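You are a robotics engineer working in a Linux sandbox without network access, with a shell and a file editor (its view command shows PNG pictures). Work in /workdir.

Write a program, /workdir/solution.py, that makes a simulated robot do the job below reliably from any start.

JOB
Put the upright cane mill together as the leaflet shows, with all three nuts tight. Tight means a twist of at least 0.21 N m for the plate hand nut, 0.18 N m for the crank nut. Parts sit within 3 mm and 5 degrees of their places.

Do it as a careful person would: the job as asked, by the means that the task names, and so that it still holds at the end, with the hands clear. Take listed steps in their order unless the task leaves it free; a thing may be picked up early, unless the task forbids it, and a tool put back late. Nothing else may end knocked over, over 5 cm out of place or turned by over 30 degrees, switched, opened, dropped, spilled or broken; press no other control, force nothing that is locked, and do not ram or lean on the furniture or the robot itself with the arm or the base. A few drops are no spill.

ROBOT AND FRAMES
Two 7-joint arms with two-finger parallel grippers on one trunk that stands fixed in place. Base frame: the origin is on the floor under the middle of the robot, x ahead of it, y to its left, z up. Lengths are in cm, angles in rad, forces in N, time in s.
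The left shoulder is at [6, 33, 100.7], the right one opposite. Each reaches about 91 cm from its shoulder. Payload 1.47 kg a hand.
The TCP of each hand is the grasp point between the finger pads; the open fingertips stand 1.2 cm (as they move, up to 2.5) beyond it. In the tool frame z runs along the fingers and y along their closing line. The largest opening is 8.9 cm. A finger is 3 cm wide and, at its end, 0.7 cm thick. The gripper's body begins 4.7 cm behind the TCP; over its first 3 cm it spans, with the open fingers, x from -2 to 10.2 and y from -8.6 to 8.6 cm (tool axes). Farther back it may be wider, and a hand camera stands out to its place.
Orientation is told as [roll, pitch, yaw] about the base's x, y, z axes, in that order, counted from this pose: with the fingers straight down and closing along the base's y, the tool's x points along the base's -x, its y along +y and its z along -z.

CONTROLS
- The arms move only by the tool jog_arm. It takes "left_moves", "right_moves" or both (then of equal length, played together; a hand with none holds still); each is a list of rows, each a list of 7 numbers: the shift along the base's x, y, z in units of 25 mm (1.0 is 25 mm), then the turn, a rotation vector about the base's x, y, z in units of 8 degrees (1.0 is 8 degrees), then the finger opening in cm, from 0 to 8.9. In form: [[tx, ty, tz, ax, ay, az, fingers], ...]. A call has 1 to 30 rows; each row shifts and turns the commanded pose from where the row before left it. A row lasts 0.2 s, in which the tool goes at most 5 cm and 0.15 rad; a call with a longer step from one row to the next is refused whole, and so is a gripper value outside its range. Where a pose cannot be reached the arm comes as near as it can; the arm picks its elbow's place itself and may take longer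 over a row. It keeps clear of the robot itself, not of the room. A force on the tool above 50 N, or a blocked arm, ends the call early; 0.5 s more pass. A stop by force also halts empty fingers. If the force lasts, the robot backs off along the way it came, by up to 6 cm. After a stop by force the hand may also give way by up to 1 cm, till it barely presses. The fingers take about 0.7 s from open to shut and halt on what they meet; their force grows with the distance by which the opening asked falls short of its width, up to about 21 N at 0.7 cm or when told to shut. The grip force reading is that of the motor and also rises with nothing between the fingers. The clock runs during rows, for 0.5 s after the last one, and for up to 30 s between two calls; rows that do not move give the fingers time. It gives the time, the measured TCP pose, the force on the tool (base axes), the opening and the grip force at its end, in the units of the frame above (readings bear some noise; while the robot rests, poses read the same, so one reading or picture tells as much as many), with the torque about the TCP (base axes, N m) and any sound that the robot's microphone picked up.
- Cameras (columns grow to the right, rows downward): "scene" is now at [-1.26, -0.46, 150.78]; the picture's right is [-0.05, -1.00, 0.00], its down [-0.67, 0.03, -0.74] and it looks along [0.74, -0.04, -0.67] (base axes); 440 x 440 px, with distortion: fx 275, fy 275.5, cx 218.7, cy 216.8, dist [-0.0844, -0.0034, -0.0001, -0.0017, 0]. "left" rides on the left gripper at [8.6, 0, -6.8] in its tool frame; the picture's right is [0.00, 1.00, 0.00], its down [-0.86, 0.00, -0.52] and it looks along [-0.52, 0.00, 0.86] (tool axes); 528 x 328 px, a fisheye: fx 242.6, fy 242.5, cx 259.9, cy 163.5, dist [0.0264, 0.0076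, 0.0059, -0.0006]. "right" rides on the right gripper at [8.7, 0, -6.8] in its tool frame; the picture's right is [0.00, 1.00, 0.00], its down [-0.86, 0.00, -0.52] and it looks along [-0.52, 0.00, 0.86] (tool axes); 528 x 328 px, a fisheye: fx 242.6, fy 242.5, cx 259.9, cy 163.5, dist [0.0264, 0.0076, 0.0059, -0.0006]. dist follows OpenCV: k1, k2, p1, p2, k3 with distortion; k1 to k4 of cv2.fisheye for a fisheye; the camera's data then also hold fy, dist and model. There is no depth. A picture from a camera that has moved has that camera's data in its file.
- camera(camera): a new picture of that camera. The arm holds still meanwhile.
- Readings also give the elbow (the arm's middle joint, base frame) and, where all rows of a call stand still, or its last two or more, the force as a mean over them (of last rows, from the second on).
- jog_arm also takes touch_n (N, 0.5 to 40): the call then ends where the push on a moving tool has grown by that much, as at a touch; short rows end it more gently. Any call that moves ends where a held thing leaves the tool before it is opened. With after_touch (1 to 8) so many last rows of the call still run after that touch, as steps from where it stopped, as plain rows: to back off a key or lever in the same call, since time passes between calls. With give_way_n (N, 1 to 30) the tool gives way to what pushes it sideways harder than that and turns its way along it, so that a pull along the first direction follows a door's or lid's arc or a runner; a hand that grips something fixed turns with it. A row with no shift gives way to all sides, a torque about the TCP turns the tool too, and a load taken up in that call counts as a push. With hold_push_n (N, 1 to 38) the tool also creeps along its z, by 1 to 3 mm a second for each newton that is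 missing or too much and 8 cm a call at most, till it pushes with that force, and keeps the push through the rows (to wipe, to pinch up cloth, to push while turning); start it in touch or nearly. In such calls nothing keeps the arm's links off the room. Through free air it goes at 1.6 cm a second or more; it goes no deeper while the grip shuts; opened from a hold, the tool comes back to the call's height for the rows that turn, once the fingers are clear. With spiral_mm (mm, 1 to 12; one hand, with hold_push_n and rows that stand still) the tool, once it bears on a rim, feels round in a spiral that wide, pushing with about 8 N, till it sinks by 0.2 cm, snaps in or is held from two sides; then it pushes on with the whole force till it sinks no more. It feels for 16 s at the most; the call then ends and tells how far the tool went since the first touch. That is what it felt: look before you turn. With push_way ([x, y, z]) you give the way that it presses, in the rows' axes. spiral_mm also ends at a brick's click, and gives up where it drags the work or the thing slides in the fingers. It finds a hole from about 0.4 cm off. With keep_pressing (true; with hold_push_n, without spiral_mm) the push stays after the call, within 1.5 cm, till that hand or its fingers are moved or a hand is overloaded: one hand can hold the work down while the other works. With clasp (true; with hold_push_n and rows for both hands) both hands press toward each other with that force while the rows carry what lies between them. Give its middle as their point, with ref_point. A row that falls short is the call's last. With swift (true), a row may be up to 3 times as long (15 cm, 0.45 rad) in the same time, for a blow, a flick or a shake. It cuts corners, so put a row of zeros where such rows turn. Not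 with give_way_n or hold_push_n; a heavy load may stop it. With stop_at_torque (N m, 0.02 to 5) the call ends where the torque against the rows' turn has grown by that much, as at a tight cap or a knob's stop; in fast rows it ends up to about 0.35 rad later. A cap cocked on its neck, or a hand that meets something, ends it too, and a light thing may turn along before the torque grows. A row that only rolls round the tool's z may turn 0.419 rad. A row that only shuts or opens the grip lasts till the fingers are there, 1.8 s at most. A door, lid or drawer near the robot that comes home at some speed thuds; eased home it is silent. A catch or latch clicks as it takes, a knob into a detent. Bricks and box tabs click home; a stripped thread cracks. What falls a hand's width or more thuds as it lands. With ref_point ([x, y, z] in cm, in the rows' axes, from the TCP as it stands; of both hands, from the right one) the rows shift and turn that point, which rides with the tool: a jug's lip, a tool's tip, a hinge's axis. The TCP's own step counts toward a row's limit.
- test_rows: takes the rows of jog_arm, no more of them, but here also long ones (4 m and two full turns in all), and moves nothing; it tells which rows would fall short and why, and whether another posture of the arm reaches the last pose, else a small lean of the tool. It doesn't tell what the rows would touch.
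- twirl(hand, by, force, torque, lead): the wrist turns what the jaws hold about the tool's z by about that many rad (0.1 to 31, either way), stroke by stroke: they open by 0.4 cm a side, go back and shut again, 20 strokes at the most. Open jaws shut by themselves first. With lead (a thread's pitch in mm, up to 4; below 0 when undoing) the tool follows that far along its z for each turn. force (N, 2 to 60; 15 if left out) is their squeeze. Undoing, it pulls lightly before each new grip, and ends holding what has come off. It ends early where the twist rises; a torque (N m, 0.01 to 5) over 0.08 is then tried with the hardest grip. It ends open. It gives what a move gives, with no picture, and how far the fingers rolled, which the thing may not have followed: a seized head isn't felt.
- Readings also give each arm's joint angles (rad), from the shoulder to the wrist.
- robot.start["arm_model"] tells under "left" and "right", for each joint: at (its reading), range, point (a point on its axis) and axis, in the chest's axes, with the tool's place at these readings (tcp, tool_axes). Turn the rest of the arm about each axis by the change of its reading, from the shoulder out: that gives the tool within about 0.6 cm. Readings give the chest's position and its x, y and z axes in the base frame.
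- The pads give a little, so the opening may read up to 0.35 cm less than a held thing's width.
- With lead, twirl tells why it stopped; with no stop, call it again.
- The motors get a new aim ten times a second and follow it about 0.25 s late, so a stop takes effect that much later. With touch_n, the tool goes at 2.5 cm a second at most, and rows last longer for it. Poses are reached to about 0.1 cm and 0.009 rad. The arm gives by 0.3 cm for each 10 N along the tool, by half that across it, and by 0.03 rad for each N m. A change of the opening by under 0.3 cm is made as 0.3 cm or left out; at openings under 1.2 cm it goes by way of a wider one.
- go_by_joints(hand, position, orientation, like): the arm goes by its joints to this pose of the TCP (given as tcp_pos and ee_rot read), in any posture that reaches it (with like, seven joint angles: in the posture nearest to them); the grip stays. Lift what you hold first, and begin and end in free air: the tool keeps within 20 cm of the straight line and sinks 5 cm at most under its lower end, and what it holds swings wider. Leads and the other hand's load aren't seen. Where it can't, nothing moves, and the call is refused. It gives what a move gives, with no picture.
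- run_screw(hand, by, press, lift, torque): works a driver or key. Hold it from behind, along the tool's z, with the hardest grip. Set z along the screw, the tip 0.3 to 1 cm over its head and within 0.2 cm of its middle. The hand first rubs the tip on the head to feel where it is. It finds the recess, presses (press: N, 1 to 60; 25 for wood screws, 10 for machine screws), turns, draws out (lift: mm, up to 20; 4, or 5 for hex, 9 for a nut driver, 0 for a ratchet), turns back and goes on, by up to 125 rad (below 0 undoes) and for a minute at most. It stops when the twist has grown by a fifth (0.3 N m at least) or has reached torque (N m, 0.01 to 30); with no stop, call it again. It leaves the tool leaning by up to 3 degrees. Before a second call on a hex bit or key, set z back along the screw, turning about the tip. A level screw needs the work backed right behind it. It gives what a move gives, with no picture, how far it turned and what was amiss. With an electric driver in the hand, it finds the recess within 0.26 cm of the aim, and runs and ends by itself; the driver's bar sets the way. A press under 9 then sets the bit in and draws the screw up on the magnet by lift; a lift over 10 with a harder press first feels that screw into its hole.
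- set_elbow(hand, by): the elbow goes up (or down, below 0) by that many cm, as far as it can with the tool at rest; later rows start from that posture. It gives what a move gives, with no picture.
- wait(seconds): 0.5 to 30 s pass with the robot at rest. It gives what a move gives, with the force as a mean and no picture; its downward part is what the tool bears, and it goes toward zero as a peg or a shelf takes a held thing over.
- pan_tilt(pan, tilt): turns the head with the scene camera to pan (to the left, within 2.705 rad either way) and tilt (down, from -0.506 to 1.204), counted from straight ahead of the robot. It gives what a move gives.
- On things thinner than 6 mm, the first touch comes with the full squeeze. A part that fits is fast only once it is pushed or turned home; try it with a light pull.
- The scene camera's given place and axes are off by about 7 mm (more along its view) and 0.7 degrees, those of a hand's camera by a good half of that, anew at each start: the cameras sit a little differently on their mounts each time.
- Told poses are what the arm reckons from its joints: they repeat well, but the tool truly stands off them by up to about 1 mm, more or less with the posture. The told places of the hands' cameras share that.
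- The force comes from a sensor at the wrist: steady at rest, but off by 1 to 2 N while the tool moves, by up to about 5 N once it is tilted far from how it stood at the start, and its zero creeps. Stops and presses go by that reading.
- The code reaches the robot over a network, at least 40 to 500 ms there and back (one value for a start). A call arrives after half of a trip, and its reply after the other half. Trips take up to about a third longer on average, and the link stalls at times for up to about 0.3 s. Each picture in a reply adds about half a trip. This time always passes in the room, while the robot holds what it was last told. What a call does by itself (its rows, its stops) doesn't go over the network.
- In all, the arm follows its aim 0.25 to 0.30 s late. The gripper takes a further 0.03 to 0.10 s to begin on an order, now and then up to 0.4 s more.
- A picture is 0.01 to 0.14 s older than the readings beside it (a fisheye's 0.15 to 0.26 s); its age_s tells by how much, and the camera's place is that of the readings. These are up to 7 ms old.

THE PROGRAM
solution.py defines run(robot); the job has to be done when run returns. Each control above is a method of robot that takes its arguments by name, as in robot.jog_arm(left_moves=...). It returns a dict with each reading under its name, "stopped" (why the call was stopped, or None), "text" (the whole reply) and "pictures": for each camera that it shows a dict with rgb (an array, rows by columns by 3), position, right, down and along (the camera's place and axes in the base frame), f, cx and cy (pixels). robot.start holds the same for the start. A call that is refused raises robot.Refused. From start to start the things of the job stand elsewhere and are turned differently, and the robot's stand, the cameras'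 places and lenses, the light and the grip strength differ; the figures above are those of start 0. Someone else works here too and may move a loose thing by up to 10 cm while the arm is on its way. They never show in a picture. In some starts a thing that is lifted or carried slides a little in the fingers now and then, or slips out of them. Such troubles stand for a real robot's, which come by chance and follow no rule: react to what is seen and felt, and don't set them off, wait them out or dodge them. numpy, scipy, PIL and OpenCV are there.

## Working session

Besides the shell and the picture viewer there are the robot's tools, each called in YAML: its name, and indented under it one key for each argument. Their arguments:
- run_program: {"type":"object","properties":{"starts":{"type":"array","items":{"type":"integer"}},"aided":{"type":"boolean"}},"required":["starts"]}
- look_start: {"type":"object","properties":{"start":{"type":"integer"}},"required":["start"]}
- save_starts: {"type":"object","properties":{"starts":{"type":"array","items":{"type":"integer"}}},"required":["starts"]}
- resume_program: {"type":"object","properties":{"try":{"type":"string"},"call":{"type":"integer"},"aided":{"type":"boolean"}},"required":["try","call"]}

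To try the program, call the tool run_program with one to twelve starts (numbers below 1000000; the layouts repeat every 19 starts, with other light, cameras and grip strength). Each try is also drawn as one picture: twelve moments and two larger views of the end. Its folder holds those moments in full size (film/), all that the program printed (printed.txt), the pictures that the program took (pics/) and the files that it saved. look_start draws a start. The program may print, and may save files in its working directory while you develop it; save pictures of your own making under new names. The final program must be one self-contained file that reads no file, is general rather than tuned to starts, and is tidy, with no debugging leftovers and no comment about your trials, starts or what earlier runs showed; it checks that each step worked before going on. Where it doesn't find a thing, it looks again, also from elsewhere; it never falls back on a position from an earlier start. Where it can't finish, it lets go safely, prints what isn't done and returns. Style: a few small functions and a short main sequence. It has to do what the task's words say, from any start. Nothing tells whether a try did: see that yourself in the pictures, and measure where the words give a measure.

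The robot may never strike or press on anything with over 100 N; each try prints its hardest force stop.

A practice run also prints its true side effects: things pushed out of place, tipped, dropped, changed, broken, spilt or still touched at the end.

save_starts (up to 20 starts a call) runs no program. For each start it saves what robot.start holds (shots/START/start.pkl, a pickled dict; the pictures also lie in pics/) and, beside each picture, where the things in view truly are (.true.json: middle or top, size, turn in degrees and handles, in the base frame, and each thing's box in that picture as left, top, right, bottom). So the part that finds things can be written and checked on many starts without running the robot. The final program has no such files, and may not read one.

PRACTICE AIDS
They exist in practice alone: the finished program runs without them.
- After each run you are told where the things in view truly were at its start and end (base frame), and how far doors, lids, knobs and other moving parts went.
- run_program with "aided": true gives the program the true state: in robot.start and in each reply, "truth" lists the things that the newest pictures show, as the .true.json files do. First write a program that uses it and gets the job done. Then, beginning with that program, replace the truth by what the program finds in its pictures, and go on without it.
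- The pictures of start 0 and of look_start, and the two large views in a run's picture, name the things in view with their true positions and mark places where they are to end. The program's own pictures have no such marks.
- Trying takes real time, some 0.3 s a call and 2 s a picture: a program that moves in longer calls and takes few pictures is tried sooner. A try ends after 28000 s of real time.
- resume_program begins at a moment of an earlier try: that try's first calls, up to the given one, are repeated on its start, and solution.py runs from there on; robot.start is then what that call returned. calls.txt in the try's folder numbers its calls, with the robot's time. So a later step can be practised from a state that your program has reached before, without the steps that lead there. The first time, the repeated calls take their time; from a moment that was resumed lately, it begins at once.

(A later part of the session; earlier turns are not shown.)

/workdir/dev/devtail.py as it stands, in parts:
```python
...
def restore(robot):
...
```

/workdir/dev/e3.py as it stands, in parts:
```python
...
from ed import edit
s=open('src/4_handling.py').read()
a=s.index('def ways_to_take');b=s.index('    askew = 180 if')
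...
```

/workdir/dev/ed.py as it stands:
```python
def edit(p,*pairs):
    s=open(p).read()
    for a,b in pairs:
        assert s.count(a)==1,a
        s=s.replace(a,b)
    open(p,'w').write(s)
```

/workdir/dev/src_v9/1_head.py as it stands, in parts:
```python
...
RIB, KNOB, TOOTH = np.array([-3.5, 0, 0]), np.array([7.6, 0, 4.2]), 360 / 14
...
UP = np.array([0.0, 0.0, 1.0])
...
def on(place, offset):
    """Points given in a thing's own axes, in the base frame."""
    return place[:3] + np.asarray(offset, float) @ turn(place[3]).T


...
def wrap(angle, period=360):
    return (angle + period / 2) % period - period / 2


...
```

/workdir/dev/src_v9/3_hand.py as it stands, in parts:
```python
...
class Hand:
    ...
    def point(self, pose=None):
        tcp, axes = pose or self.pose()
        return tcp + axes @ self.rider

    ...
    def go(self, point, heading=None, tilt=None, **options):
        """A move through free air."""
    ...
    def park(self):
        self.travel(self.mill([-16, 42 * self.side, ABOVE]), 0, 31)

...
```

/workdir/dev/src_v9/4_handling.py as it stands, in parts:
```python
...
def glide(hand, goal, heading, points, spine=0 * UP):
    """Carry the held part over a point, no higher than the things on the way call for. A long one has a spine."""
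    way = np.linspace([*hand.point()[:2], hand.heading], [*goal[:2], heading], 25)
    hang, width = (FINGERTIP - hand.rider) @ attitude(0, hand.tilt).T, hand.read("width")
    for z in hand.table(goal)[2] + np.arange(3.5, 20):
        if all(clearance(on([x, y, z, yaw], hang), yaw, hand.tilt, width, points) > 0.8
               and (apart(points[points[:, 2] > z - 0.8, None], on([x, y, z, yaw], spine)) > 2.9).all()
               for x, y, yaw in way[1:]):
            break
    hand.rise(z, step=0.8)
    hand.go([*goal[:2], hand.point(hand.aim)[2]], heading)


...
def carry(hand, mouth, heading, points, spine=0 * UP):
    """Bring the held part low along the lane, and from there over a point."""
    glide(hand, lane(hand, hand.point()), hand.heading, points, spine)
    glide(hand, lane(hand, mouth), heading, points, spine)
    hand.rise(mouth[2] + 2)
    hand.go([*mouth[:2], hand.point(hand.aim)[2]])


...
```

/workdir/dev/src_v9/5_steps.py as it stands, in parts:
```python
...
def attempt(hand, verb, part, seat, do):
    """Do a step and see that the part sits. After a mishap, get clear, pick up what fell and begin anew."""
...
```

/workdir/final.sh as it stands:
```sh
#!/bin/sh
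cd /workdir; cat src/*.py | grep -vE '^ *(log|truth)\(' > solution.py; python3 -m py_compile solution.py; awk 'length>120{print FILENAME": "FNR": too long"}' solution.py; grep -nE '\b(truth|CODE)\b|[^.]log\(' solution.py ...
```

```bash
cd /workdir && cat src/5_steps.py
```

```text
# ---------------------------------------------------------------- the steps

def fit_ring(hand, ring, seat, mouth, heading):
    """Slip a ring into the socket, or over the end, at the height mouth. A sleeve is let go above the gears."""
    foot = seat + 2.3 * UP * (ring is SLEEVE)
    depth = hand.base[2] + mouth - foot[2]
    carry(hand, foot + depth * UP, heading, take_ring(hand, ring))
    check_hold(hand, ring, 0)
    push_home(hand, ring, foot, depth)


def fit_guide(hand, guide, seat):
    place, points = survey(hand, guide)[0]
    place = look_closer(hand, guide, place, 0, 5, points)
    last = -90 if round(place[3] / 90) % 4 in (1, 2) else 0
    hand.opening = 3
    hand.go(place[:3] + 5 * UP, wrap(place[3] + last))
    take(hand, guide, place)
    carry(hand, seat + 1.6 * UP, hand.base[3] + last, points)
    check_hold(hand, guide, hand.base[3])
    push_home(hand, guide, seat, 1.6)


def take_roller(hand, driving):
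    """Take a roller; the driving one is told by feeling for its long shaft. Gives a tooth's yaw and the posts."""
    for gear, points in sorted(survey(hand, ROLLER), key=lambda found: -found[0][1]):
        gear = look_closer(hand, ROLLER, gear, 0, 8.5, points)
        teeth = tooth_yaw(hand.look(), gear)
        hand.opening = 3
        hand.go(gear[:3] + 8.5 * UP)
        hand.go(gear[:3] + 3.8 * UP, step=1)
        has_shaft = hand.grip(0) > 0.4
        hand.grip(3)
        if has_shaft == driving:
            take(hand, ROLLER, gear)
            return teeth, points
    raise Trouble("the roller that comes next is not to be seen")


def fit_roller(hand, roller, seat):
    """A side roller is turned so that its teeth meet the gaps of the driving roller's gear."""
    driving, wanted = apart(seat, hand.base) < 1, hand.base[3] + 90
    if not driving:
        gear = look_closer(hand, roller, np.array([*hand.base[:2], seat[2] + roller.height, 0]), 0, 9, posts(hand, []))
        wanted = 2 * bearing(seat - gear[:3]) - tooth_yaw(hand.look(), gear) + TOOTH / 2
    teeth, points = take_roller(hand, driving)
    carry(hand, seat + (7.2 if driving else 2) * UP, wrap(wanted - teeth + 5, TOOTH) - 5, points)
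    check_hold(hand, roller, 0)
    push_home(hand, roller, seat, 2)


def fit_plate(hand, plate, seat):
    place, points = survey(hand, plate)[0]
    place = look_closer(hand, plate, place, place[3] - 90, 7, points)
    hand.opening = 3
    hand.travel(on(place, RIB + 4 * UP), place[3] - 90, plate.tilt, wary=True)
    take(hand, plate, place, RIB)
    spine = np.linspace([-7, -1.5, 0], [7, -1.5, 0], 5)
    carry(hand, hand.mill(SHAFT_TOP * UP), hand.base[3] - 90, points, spine)
    askew = check_hold(hand, plate, hand.base[3]) - hand.base[3]
    hand.go(hand.point(hand.aim), hand.heading - askew)
    push_home(hand, plate, seat, hand.base[2] + SHAFT_TOP - seat[2])


def twist(hand, axis):
    """The torque on the tool about an upright axis, in N m."""
    return hand.read("ft_torque")[2] + np.cross(hand.read("tcp_pos") - axis, hand.read("contact_force"))[2] / 100


def take_new_grip(hand, nut, seat):
    hand.grip(nut.width + 1.1)
    hand.rider = FINGERTIP - nut.hold * UP @ attitude(0, nut.tilt)
    hand.go(seat, STROKE[0], step=1)
    idle = twist(hand, seat)
    if hand.grip(0) < nut.width - 0.45:
        raise Trouble(f"the {nut.name} is not on its thread")
    return idle


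def wrench(hand, nut, seat):
    """Turn on slowly while the fingers ride over the nut's corners; gives the twist that it bore."""
    idle, felt = take_new_grip(hand, nut, seat), []
    for heading in STROKE[0] - np.arange(5, 100, 5):
        hand.move(seat, heading, swing=1.5)
        felt.append(twist(hand, seat))
    hand.release()
    felt = felt - np.linspace(idle, twist(hand, seat), len(felt))
    log("wrench", felt)
    return np.sort(felt)[-3]


def tighten(hand, nut, seat):
    """Run a nut down its thread, stroke by stroke, till it has twice borne more than the twist asked for."""
    hand.opening = nut.width + 1.1
    hand.travel(seat + 4 * UP, 50, nut.tilt)
    for stroke in range(32):
        take_new_grip(hand, nut, seat)
        stiff = hand.move(seat - 0.1 * UP, STROKE[1], stop_at_torque=0.2)
        log("stroke", stroke) if stiff else None
        if (stiff or stroke > 18) and all(wrench(hand, nut, seat) > 1.15 * TIGHT[nut] for _ in range(2)):
            return
    raise Trouble(f"the {nut.name} does not get tight")


def fetch_crank(hand, place, points):
    """Bring the crank by its knob to a free place, with its arm pointing away."""
    knob = on(place, KNOB - 2.2 * UP)
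    hand.opening = 4
    best = max(range(-40, 41, 10), key=lambda heading: worth(hand, knob, heading, 30, points))
    hand.travel(knob + 4 * UP, best, 30, wary=True)
    grasp(hand, CRANK.name, CRANK.width, knob, hand.table(knob))
    free = [hand.table(hand.mill([-5, y, 0])) for y in (-21, -29, -37)]
    spot = max(free, key=lambda spot: min(8, *(apart(points, spot - [x, 0, 0]).min() for x in (0, 4, 8))))
    hand.rise(spot[2] + 4.2, step=0.8)
    hand.go(spot + 4.2 * UP)
    hand.go(spot + 4.2 * UP, np.clip(hand.heading - wrap(place[3]), -90, 110))
    hand.lower(spot - 0.3 * UP)
    hand.release()


def fit_crank(hand, crank, seat):
    for _ in range(3):
        place, points = survey(hand, crank)[0]
        place = look_closer(hand, crank, place, 0, 7, points)
        hand.opening, place[3] = 3.8, wrap(place[3])
        if abs(place[3]) < 60 and worth(hand, on(place, [2.8, 0, -0.5]), place[3], crank.tilt, points) > 0.5:
            break
        fetch_crank(hand, place, points)
    else:
        raise Trouble("the crank cannot be got at")
    hand.travel(on(place, [2.8, 0, 7]), place[3], crank.tilt)
    take(hand, crank, place, [2.8, 0, 0])
    glide(hand, hand.mill([-12, -14, 0]), hand.base[3], points)
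    hand.rise(seat[2] + 4.5)
    hand.go(seat + 4.5 * UP)
    check_hold(hand, crank, hand.heading)
    hand.go(seat + 3.6 * UP, step=1)
    for heading in -10, 10, -25, 25, -45, 45, 0:
        hand.lower([*hand.point()[:2], seat[2] - 0.2])
        log("crank", hand.point() - seat)
        if hand.point()[2] < seat[2] + 0.35:
            return
        if hand.point()[2] > seat[2] + 1.8:
            feel_round(hand, 4)
        else:
            hand.move(hand.point(), heading, swing=3, hold_push_n=3, push_way=[0, 0, -1])
    raise Trouble("the crank does not go onto its square")


def turn_crank(hand, crank, seat, yaw, slack):
    """Turn the mounted crank by its arm till it is seen to have a yaw in the mill's axes."""
    for _ in range(4):
        place = sits(hand, crank, seat)
        if place is None:
            raise Trouble("the crank is not seen on its shaft")
        if abs(wrap(place[3] - hand.base[3] - yaw)) < slack:
            return
        hand.opening, tips = 3.8, on(place, [3.7, 0, crank.hold - crank.height])
        hand.travel(tips + 3 * UP, place[3], crank.tilt)
        grasp(hand, crank.name, crank.width - 0.1, tips, seat)
        hand.move(seat, hand.base[3] + yaw, swing=4)
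        hand.release()
    raise Trouble("the crank does not turn")


def tighten_crank_nut(hand, nut, seat):
    """The other hand forks its fingers loosely round the crank's knob, so that the rollers cannot turn along."""
    helper = hand.other
    knob = helper.mill(turn(KNOB_HELD_AT) @ KNOB, CRANK_TOP - 1.6)
    hand.park()
    helper.opening = 5
    helper.travel(helper.mill([-18, 30, ABOVE]), 0, 31)
    helper.go(knob + [-8, 14, 6], -80, 85)
    try:
        helper.go(knob + [0, 8, 0], -85)
        helper.go(knob + [0, -1.2, 0], step=1)
        if helper.grip(0) < 1.8:
            raise Trouble("the crank's knob is not between the fingers")
        helper.grip(2.7)
        tighten(hand, nut, seat)
    finally:
        helper.grip(5)
        helper.go(helper.point() + [0, 10, 1])
        helper.go(knob + [-8, 14, 6], 0, 31)
        helper.park()


def leaflet(left, right):
    """The steps in their order."""
    top, crank = PLATE_TOP * UP, (CRANK_TOP - CRANK.height) * UP
    return [*[Step(right, "fit", BUSH, socket - 1.2 * UP, partial(fit_ring, mouth=0, heading=0)) for socket in SOCKETS],
            Step(left, "fit", GUIDE, GUIDE_SOCKET - 1.6 * UP, fit_guide),
            *[Step(left, "fit", ROLLER, socket - UP, fit_roller) for socket in SOCKETS],
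            *[Step(right, "fit", SLEEVE, stud, partial(fit_ring, mouth=STUD_TOP, heading=20)) for stud in STUDS],
            Step(left, "fit", PLATE, top - UP, fit_plate),
            Step(right, "fit", BUSH, top - 1.2 * UP, partial(fit_ring, mouth=SHAFT_TOP, heading=0)),
            *[Step(right, "fit", BUSH, socket + top - 1.2 * UP, partial(fit_ring, mouth=JOURNAL_TOP, heading=80))
              for socket in SOCKETS[1:]],
            *[step for stud in STUDS for step in [
                Step(right, "fit", HAND_NUT, stud + top + 0.7 * UP, partial(fit_ring, mouth=STUD_TOP, heading=60)),
                Step(right, "tighten", HAND_NUT, stud + top, tighten)]],
            Step(right, "fit", CRANK, crank, fit_crank),
            Step(right, "turn aside", CRANK, crank, partial(turn_crank, yaw=KNOB_HELD_AT, slack=7)),
            Step(right, "fit", CRANK_NUT, (CRANK_TOP + 0.58) * UP, partial(fit_ring, mouth=SHAFT_TOP, heading=85)),
            Step(right, "tighten", CRANK_NUT, CRANK_TOP * UP, tighten_crank_nut),
            Step(right, "turn back", CRANK, crank, partial(turn_crank, yaw=0, slack=3))]


def attempt(hand, verb, part, seat, do):
    """Do a step and see that the part sits. After a mishap, get clear, pick up what fell and begin anew."""
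    seat, home = hand.mill(seat), None
    for mishaps in range(12):
        try:
            log("STEP", part.name, mishaps, hand.robot.n)
            face, hand.mishaps = None, mishaps
            if mishaps:
                put_back(hand)
            if mishaps and verb == "fit":
                face = sits(hand, part, seat)
                if face is None and part in LYING:
                    recover(hand, part, home)
            if face is None:
                do(hand, part, seat)
                hand.release()
                face = sits(hand, part, seat)
            if face is None:
                raise Trouble(f"the {part.name} is not seen in its seat")
            hand.fitted[:] = [thing for thing in hand.fitted
                              if thing[0] is not part or np.linalg.norm((thing[1] - face)[:3]) > 1] + [(part, face)]
            return
        except (Trouble, hand.robot.Refused) as trouble:
            print(f"Trying anew to {verb} the {part.name}: {trouble}")
            log("TROUBLE", trouble, hand.robot.n)
            home = home or hand.taken_from
    raise Trouble(f"cannot {verb} the {part.name}")


def run(robot):
    fitted = []
    left, right = Hand(robot, "left", fitted), Hand(robot, "right", fitted)
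    left.other, right.other = right, left
    steps = leaflet(left, right)
    try:
        get_ready(left, right)
        while steps:
            attempt(*steps[0])
            done = steps.pop(0)
            if not steps or steps[0].hand is not done.hand:
                done.hand.park()
        print("The mill is put together and its three nuts are tight.")
    except (Trouble, robot.Refused) as trouble:
        print(f"Stopped: {trouble}. Not done:", ", ".join(f"{step.verb} the {step.part.name}" for step in steps))
        for hand in left, right:
            with suppress(Trouble, robot.Refused):
                if hand.base is not None:
                    put_back(hand)
                    hand.park()
```

```bash
cd /workdir && ls runs/047_start90 runs/047_start90/film; cat runs/047_start90/printed.txt; ls runs/047_start90/pics | grep png | tr '\n' ' '; cat mont.py
```

```text
runs/047_start90:
calls.txt
film
film.png
pics
printed.txt
solution.py

runs/047_start90/film:
00_0s.png
01_46s.png
02_125s.png
03_206s.png
04_326s.png
05_513s.png
06_790s.png
07_972s.png
08_1203s.png
09_1485s.png
10_2027s.png
11_2361s.png
Trying anew to fit the bush: no bush is to be seen
The mill is put together and its three nuts are tight.
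000_left.png 000_right.png 000_scene.png 005_right.png 009_right.png 011_right.png 014_right.png 016_right.png 019_right.png 021_right.png 024_right.png 026_right.png 040_left.png 042_left.png 045_left.png 047_left.png 050_left.png 052_left.png 055_left.png 057_left.png 071_right.png 075_right.png 079_right.png 090_right.png 098_right.png 1001_right.png 1004_right.png 1013_right.png 1020_right.png 102_right.png 105_right.png 109_right.png 1158_right.png 1161_right.png 1171_right.png 1174_right.png 1178_right.png 1181_right.png 119_right.png 127_right.png 131_right.png 134_right.png 138_right.png 149_right.png 157_right.png 162_left.png 166_left.png 169_left.png 179_left.png 191_left.png 194_left.png 197_left.png 200_left.png 201_left.png 215_left.png 223_left.png 226_left.png 227_left.png 231_left.png 234_left.png 238_left.png 239_left.png 252_left.png 263_left.png 266_left.png 267_left.png 271_left.png 275_left.png 278_left.png 279_left.png 292_left.png 303_left.png 308_right.png 311_right.png 315_right.png 325_right.png 335_right.png 338_right.png 341_right.png 345_right.png 354_right.png 368_right.png 373_left.png 377_left.png 380_left.png 393_left.png 406_left.png 411_right.png 414_right.png 417_right.png 428_right.png 436_right.png 439_right.png 442_right.png 445_right.png 449_right.png 459_right.png 466_right.png 469_right.png 473_right.png 476_right.png 479_right.png 482_right.png 485_right.png 488_right.png 491_right.png 494_right.png 499_right.png 502_right.png 505_right.png 508_right.png 511_right.png 514_right.png 517_right.png 520_right.png 523_right.png 526_right.png 530_right.png 533_right.png 536_right.png 539_right.png 543_right.png 557_right.png 560_right.png 563_right.png 578_right.png 581_right.png 584_right.png 587_right.png 590_right.png 593_right.png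 596_right.png 606_right.png 613_right.png 616_right.png 619_right.png 622_right.png 633_right.png 640_right.png 765_right.png 768_right.png 771_right.png 774_right.png 777_right.png 787_right.png 794_right.png 918_right.png 921_right.png 924_right.png 927_right.png 931_right.png 934_right.png 937_right.png 952_right.png 955_right.png 958_right.png 968_right.png 978_right.png 981_right.png 991_right.png 995_right.png 998_right.png import sys
from PIL import Image, ImageDraw
# usage: mont.py out scale cols [crop=l,t,r,b] files
out,sc,cols=sys.argv[1],float(sys.argv[2]),int(sys.argv[3]);fs=sys.argv[4:];crop=None
if fs[0].startswith('crop='): crop=tuple(map(int,fs[0][5:].split(',')));fs=fs[1:]
ims=[]
for f in fs:
    m=Image.open(f).convert('RGB')
    if crop: m=m.crop(crop)
    if '_left' in f or '_right' in f: pass
    m=m.resize((int(m.width*sc),int(m.height*sc)),Image.LANCZOS)
    ImageDraw.Draw(m).text((2,2),f.split('/')[-1],fill=(255,255,0));ims.append(m)
w=max(m.width for m in ims);h=max(m.height for m in ims)
W=Image.new('RGB',(w*min(cols,len(ims)),h*((len(ims)+cols-1)//cols)))
for i,m in enumerate(ims): W.paste(m,((i%cols)*w,(i//cols)*h))
W.save(out)
```

```bash
cd /workdir && P=runs/047_start90/pics; python3 mont.py /tmp/m.png 1 3 $P/071_right.png $P/308_right.png $P/338_right.png $P/411_right.png $P/414_right.png $P/439_right.png $P/442_right.png $P/449_right.png $P/469_right.png
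```

```text
(no output)
```

View /tmp/m.png

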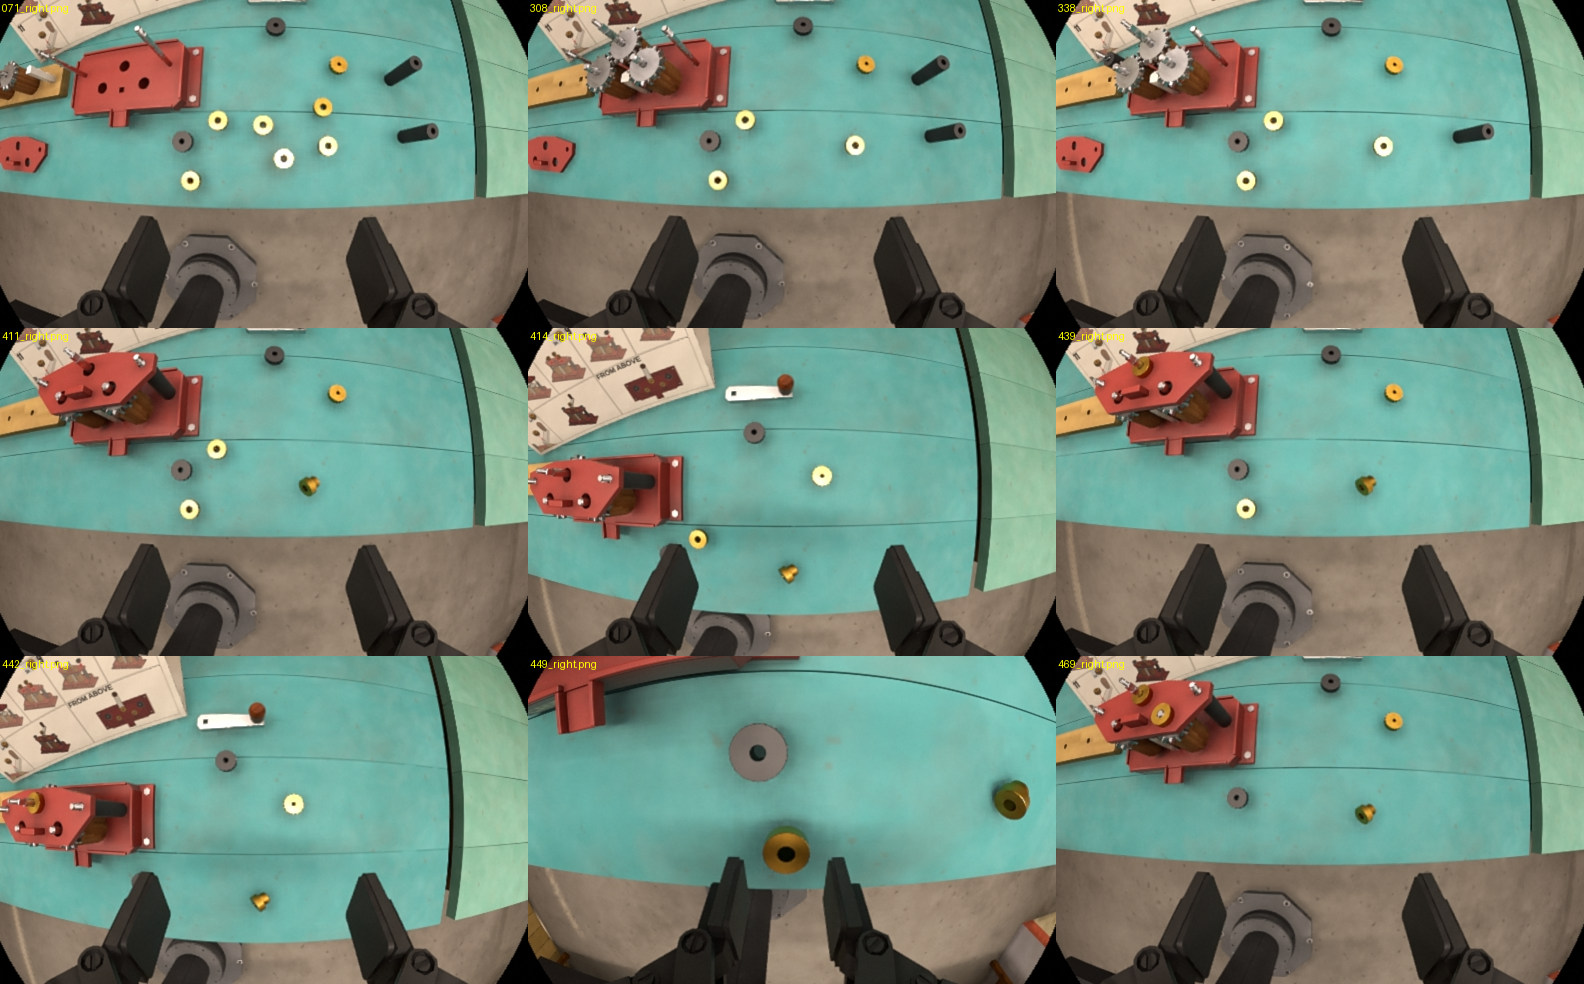

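```bash
cd /workdir && P=runs/047_start90/pics; python3 mont.py /tmp/m.png 1 3 $P/315_right.png $P/325_right.png $P/341_right.png $P/345_right.png $P/354_right.png $P/368_right.png; sed -n '343,368p' runs/047_start90/calls.txt | cut -c1-260
```

```text
343 641.3 s jog_arm
344 643.4 s jog_arm
345 643.5 s camera
346 644.8 s jog_arm
347 646.1 s jog_arm
348 652.8 s jog_arm
349 656.1 s jog_arm
350 663.9 s jog_arm
351 665.1 s jog_arm
352 666.4 s jog_arm
353 667.8 s jog_arm
354 669.7 s jog_arm
355 673.0 s go_by_joints
356 674.9 s jog_arm
357 675.0 s camera
358 677.5 s go_by_joints
359 678.8 s jog_arm
360 680.7 s go_by_joints
361 682.0 s jog_arm
362 682.1 s camera
363 685.4 s go_by_joints
364 686.6 s jog_arm
365 686.7 s camera
366 689.9 s go_by_joints
367 692.7 s jog_arm
368 692.8 s camera
```

View /tmp/m.png

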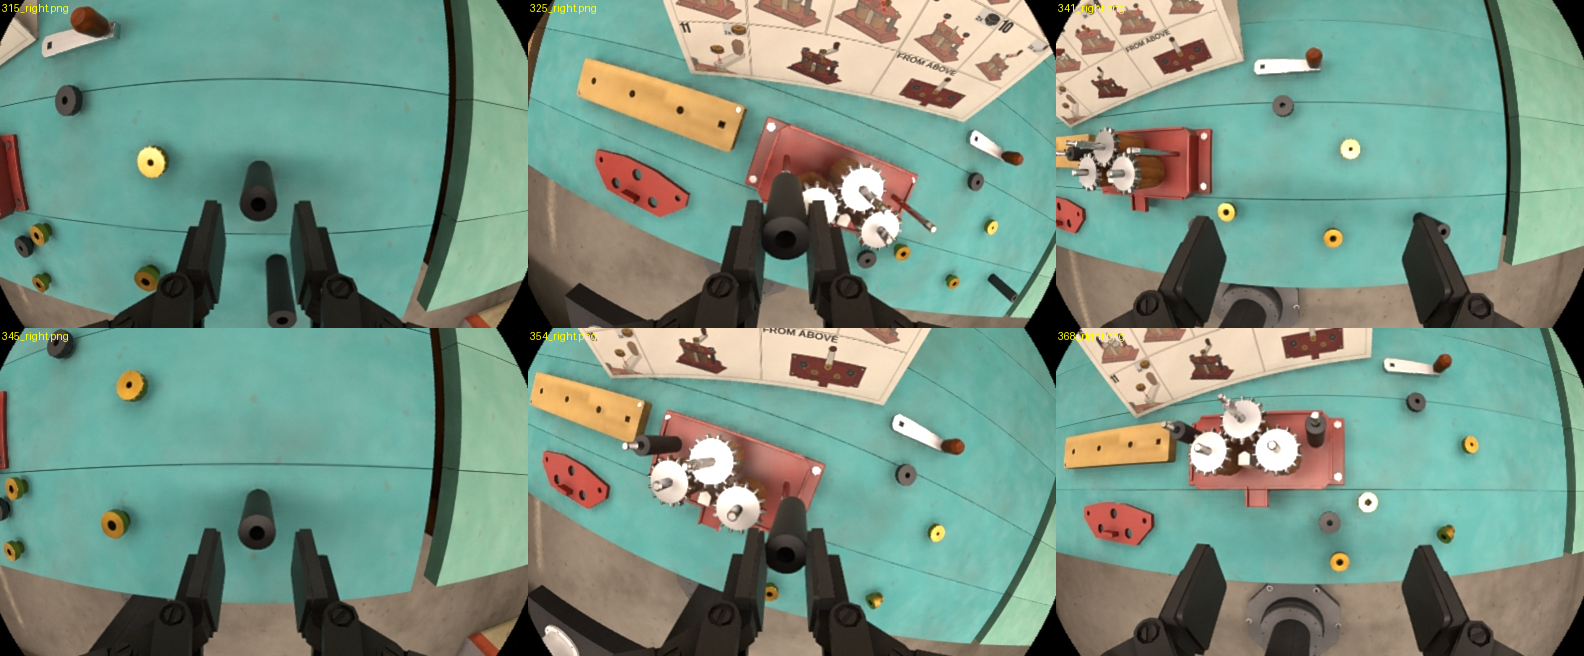

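```bash
cd /workdir && cat dev/exp_on.py; cat mkres.py; cat build.sh; ls runs | tail -30; python3 - <<'E'
import sys; sys.path.insert(0,'dev')
from ed import edit
edit('src/4_handling.py',("points[:, 2] > z - 0.8, None]","points[:, 2] > z - 2, None]"))
edit('src/5_steps.py',("""    carry(hand, seat + (7.2 if driving else 2) * UP, wrap(wanted - teeth + 5, TOOTH) - 5, points)
""","""    past_guide = on([*seat, hand.base[3]], [0, 4 * driving, 2])
    carry(hand, past_guide, wrap(wanted - teeth + 5, TOOTH) - 5, points)
    hand.go([*seat[:2], hand.point(hand.aim)[2]], step=2)
"""))
E
```

```text
def go_on(steps):
    for hand, steps in itertools.groupby(steps, key=lambda step: step[0]):
        for step in steps: attempt(*step)
        hand.park()
def main(robot):
    left,right,steps=restore(robot)
    go_on(steps)
# mkres.py run steps_done [cal run]: writes dev/resume.py, prints the call to resume from
import sys,re
L=open(sys.argv[1]+'/log.txt').read().split('\n');n=int(sys.argv[2])
cal=[eval(l[l.rindex('['):]) for l in L if l.startswith('cal ')]
st=[l for l in L if re.match(r'STEP .* 0 \d+$',l)]
open('dev/resume.py','w').write(f'RESUME={dict(cal=cal,done=n)}\n');print(st[n])
#!/bin/sh
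cd /workdir; cat src/*.py dev/devtail.py dev/resume.py ${1:-dev/exp.py} > solution.py; python3 -m py_compile solution.py
039_start76
039_start80
039_start81
040_start61
040_start68
040_start72
040_start73
040_start76
040_start80
041_start76
042_start80
043_start76
044_start61
045_start61
046_start76
047_start84
047_start85
047_start86
047_start87
047_start88
047_start89
047_start90
047_start91
047_start92
047_start93
047_start94
047_start95
048_start73
049_start73
050_start73
```

```bash
cd /workdir && cat dev/devtail.py | head -80; python3 mkres.py runs/036_start60 4; cat > dev/exp_r.py <<'E'
def main(robot):
    left,right,steps=restore(robot)
    for step in steps[:3]: attempt(*step)
    left.park()
    for step in steps[3:5]: attempt(*step)
E
./build.sh dev/exp_r.py
```

```text
# ---- dev only
np.set_printoptions(precision=2, suppress=True, linewidth=200)
def log(*a):
    with open('log.txt','a') as f: builtins.print(*a,file=f)
CODE={BUSH:'b',SLEEVE:'s',HAND_NUT:'n',CRANK_NUT:'k',GUIDE:'g',ROLLER:'r',PLATE:'p',CRANK:'c'}
class Spy:
    def __init__(s,robot): s.r=robot;s.start=robot.start;s.Refused=robot.Refused;s.n=0;s.truth=None
    def __getattr__(s,name):
        fn=getattr(s.r,name)
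        def call(**k):
            r=fn(**k);s.n+=1
            if 'truth' in r: s.truth=r['truth']
            h=k.get('hand') or k.get('camera') or ('left' if 'left_moves' in k else 'right')
            if name=='camera': log(f'  #{s.n} camera {h}');return r
            if name=='test_rows': log(r['text']);return r
            o={a:b for a,b in k.items() if not a.endswith('_moves') and a not in('hand','like','position','orientation','push_way')}
            extra=[l for l in r['text'].split('\n') if not l.startswith(('t:','left_','right_','chest','head','left joints','right joints','truth'))]
            f=lambda v:' '.join(map(str,v))
            log(f"  #{s.n} {name[:3]} {h[0]} t{r['t']} [{f(r[h+'_tcp_pos'])}] [{f(r[h+'_ee_rot'])}] F[{f(r[h+'_contact_force'])}] T[{f(r[h+'_ft_torque'])}] w{r[h+'_width']} g{r[h+'_grip_force']}",o or '',*extra,*(['q',r[h+'_joint angles']] if name[0]=='g' or abs(r[h+'_joint angles'][0])>1.3 else []))
            return r
        return call
def truth(robot,name,near=None):
    t=robot.truth;t=t['things'] if isinstance(t,dict) else (t or [])
    for x in t:
        if name in x['name'] and (near is None or apart(x['centre'],near)<(4.5 if name=='crank' else 3)): log('TRUTH',x['name'],x['centre'],x['yaw'],x['tilt'],x['foot_top_z'])
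def alltruth(robot,test):
    t=robot.truth;t=t['things'] if isinstance(t,dict) else (t or [])
    for x in t:
        if test(x): log('TRUTH',x['name'],x['centre'],x['yaw'],x['tilt'],x['foot_top_z'])
def restore(robot):
    hs=[];fitted=[]
    for n,c in zip(('right','left'),RESUME['cal']):
        h=Hand(robot,n,fitted);c=np.array(c);h.base,h.mount=c[:4],c[4:]
        h.heading=wrap(bearing(h.aim[1][:,1])+90);h.tilt=np.degrees(np.arcsin(h.aim[1][2,0]));h.opening=0 if h.read('grip_force')>10 else min(8.9,float(h.read('width')));hs.append(h)
    hs[0].other,hs[1].other=hs[1],hs[0]
    steps=leaflet(hs[1],hs[0])
    for h,verb,part,seat,do in steps[:RESUME['done']]: fitted.append((part,np.append(h.mill(seat,part.height),h.base[3])))
    return hs[1],hs[0],steps[RESUME['done']:]
import traceback,builtins
assemble=run
def print(*a): builtins.print(' '.join(map(str,a)).replace('Trying anew to ','').replace('stopped in ','').replace(' hand)',')')[:75])
def run(robot):
    try: main(Spy(robot)); print('DONE')
    except Trouble as t: print('GAVE UP',t)
    except Exception as e: print('CRASH',repr(e)[:100]); log(traceback.format_exc())
STEP roller 0 157
```

resume_program:
  try: "036_start60"
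  call: 157

```text
start 60: the program ran to its end; ended at 624 s after 166 calls; force stops 0; side effects: none; picture: runs/051_start60/film.png
truly, at the start (base frame, cm): brass bush middle [57.0, -16.9, 75.1], turned -64.0 degrees; brass bush middle [54.9, -22.2, 75.1], turned -121.0 degrees; brass bush middle [52.5, -32.4, 75.1], turned -93.0 degrees; brass bush middle [59.9, -23.5, 75.1], turned -113.0 degrees; brass bush middle [74.8, -32.3, 75.1], turned -82.0 degrees; brass bush middle [58.2, -34.5, 75.1], turned -85.0 degrees; driving roller middle [71.0, 37.5, 81.7], turned -90.0 degrees; side roller middle [71.0, 29.0, 79.9], turned -90.0 degrees; side roller middle [71.0, 20.5, 79.9], turned -90.0 degrees; cane guide middle [71.1, 14.2, 78.6], turned -90.0 degrees; spacer sleeve middle [56.2, -44.2, 78.0], turned -67.0 degrees; spacer sleeve middle [73.1, -43.2, 78.0], turned -56.0 degrees; mill top plate middle [59.1, 19.6, 75.5], turned -83.0 degrees; mill crank middle [76.1, -23.3, 76.7], turned -101.0 degrees; plate hand nut middle [69.3, -19.9, 74.9], turned -76.0 degrees; plate hand nut middle [67.3, -25.9, 74.9], turned -85.0 degrees
truly, at the end (base frame, cm): brass bush middle [57.0, -16.9, 75.1], turned -64.0 degrees; brass bush middle [54.9, -22.2, 75.1], turned -121.0 degrees; brass bush middle [74.8, -32.3, 75.1], turned -82.0 degrees; driving roller middle [70.6, -3.0, 83.8], turned -90.0 degrees; side roller middle [67.4, -6.9, 82.0], turned -105.0 degrees; side roller middle [67.4, 0.8, 82.0], turned -100.0 degrees; cane guide middle [66.8, -3.0, 79.7], turned -90.0 degrees; spacer sleeve middle [70.0, -10.8, 81.4], turned -50.0 degrees; spacer sleeve middle [70.0, 4.8, 81.4], turned -49.0 degrees; mill top plate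 middle [59.1, 19.6, 75.5], turned -83.0 degrees; mill crank middle [76.1, -23.3, 76.7], turned -101.0 degrees; plate hand nut middle [69.3, -19.9, 74.9], turned -76.0 degrees; plate hand nut middle [67.3, -25.9, 74.9], turned -85.0 degrees; crank nut middle [63.4, -30.6, 74.9], turned -82.0 degrees; leaflet middle [93.5, -12.9, 87.3], turned -80.0 degrees
DONE
```

```bash
cd /workdir && grep -n "grasp roller" -A22 runs/051_start60/log.txt | head -30 | cut -c1-200
```

```text
20:grasp roller [70.99 37.3  74.34] 0.0 [-3.15  0.   11.19]
21-  #17 jog l t330.9 [70.16 37.32 89.14] [-0.002 0.344 3.14] F[0.2 0.1 -2.3] T[-0.01 0.07 -0.01] w0.99 g28.9 
22-  #18 jog l t332.7 [62.67 37.31 89.05] [-0.002 0.345 3.142] F[0.1 -0.2 -2.2] T[0.02 0.07 0.0] w0.99 g27.6 
23-  #19 jog l t334.6 [62.71 37.32 91.13] [-0.002 0.347 3.142] F[0.2 -0.3 -2.2] T[0.03 0.06 0.01] w0.99 g28.3 
24-  #20 jog l t338.4 [56.61 0.78 91.1] [-0.002 0.345 3.142] F[0.2 -0.3 -2.1] T[0.04 0.09 0.01] w0.99 g28.4 
25-  #21 jog l t340.0 [56.6 0.79 92.09] [-0.002 0.345 3.142] F[0.2 -0.2 -2.2] T[0.03 0.06 0.0] w0.99 g27.6 
26-  #22 jog l t342.2 [69.59 0.81 91.99] [-0.002 0.345 3.142] F[0.5 0.0 -2.2] T[-0.01 0.11 0.01] w0.99 g27.8 
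27-  #23 jog l t344.0 [69.57 -3.25 92.06] [0.0 0.345 3.142] F[-0.1 -0.2 -1.9] T[0.01 0.04 0.0] w0.99 g28.2 
28-  #24 camera left
29-held roller [70.39 -3.25 88.96] [-0.07 -0.07] 0.0 0.01 0.42
30-  #25 jog l t345.8 [69.56 -3.22 91.2] [-0.002 0.345 3.142] F[-0.1 -0.4 -2.4] T[0.04 0.03 0.02] w0.99 g27.6 
31-  #26 jog l t351.7 [69.65 -3.15 88.05] [0.0 0.345 3.142] F[-0.1 -0.3 -1.1] T[-0.02 0.0 0.0] w0.99 g27.7 {'touch_n': 3} stopped in row 25 (left hand): the force on the tool changed by as much as was
32-touch [0.   0.05 0.01]
33-  #27 jog l t353.3 [69.64 -3.15 88.04] [0.0 0.345 3.142] F[0.0 0.2 0.5] T[-0.04 0.03 -0.01] w1.92 g0.1 
34-  #28 jog l t355.3 [69.59 -3.17 99.73] [-0.002 0.351 3.14] F[0.2 -0.3 0.5] T[0.02 0.05 0.01] w1.92 g0.0 
35-  #29 go_ l t357.1 [59.47 -3.17 99.51] [0.002 0.541 -3.142] F[0.2 -0.2 0.8] T[0.03 0.1 0.01] w1.92 g0.1  q [0.649, 0.298, 0.028, 1.744, -0.517, 0.73, 1.0]
36-  #30 jog l t359.1 [59.5 -3.18 99.53] [0.002 0.539 -3.141] F[0.2 -0.3 0.7] T[0.04 0.09 0.02] w8.88 g0.1 
37-  #31 camera left
38-sits roller 0.86 [-0.01  0.    0.    0.  ] 0.02
39-STEP roller 0 31
40-  #32 go_ l t361.0 [64.73 -3.21 99.71] [0.004 0.346 3.141] F[-0.2 -0.5 0.5] T[0.05 -0.01 0.02] w8.88 g0.1  q [0.579, 0.545, 0.038, 1.307, -0.251, 1.016, 0.714]
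41-  #33 jog l t362.6 [64.72 -3.22 96.24] [0.0 0.347 -3.141] F[0.0 -0.4 0.7] T[0.04 0.04 0.02] w8.88 g0.0 
42-  #34 camera left
--
64:grasp roller [70.94 28.81 74.34] 0.0 [-3.18 -0.02 11.16]
65-  #53 jog l t394.8 [70.11 28.86 89.12] [0.002 0.347 -3.138] F[0.2 -0.1 -1.9] T[0.01 0.07 0.0] w0.99 g27.9 
66-  #54 jog l t396.8 [61.06 28.73 89.09] [0.0 0.349 -3.142] F[0.4 -0.1 -2.2] T[0.01 0.09 0.0] w0.99 g27.6 
67-  #55 jog l t398.6 [61.08 28.74 91.1] [0.0 0.349 -3.142] F[-0.1 0.1 -1.9] T[-0.02 0.04 -0.01] w0.99 g27.3 
68-  #56 jog l t402.5 [56.6 -6.91 91.12] [0.0 0.347 2.889] F[-0.3 0.3 -2.1] T[-0.04 0.0 -0.01] w0.99 g28.5 
69-  #57 jog l t403.9 [56.62 -6.88 92.01] [0.0 0.349 2.889] F[-0.2 0.0 -2.2] T[-0.01 0.0 0.0] w0.99 g27.3 
```

```bash
cd /workdir && ./final.sh && cp solution.py dev/final_v10.py && rm -rf dev/src_v10 && cp -r src dev/src_v10 && md5sum solution.py && df -h . | tail -1
```

```text
1245 solution.py
bf36d006bac72dd941006af42401874f  solution.py
/dev/vda        252G  7.5G   74G  10% /
```

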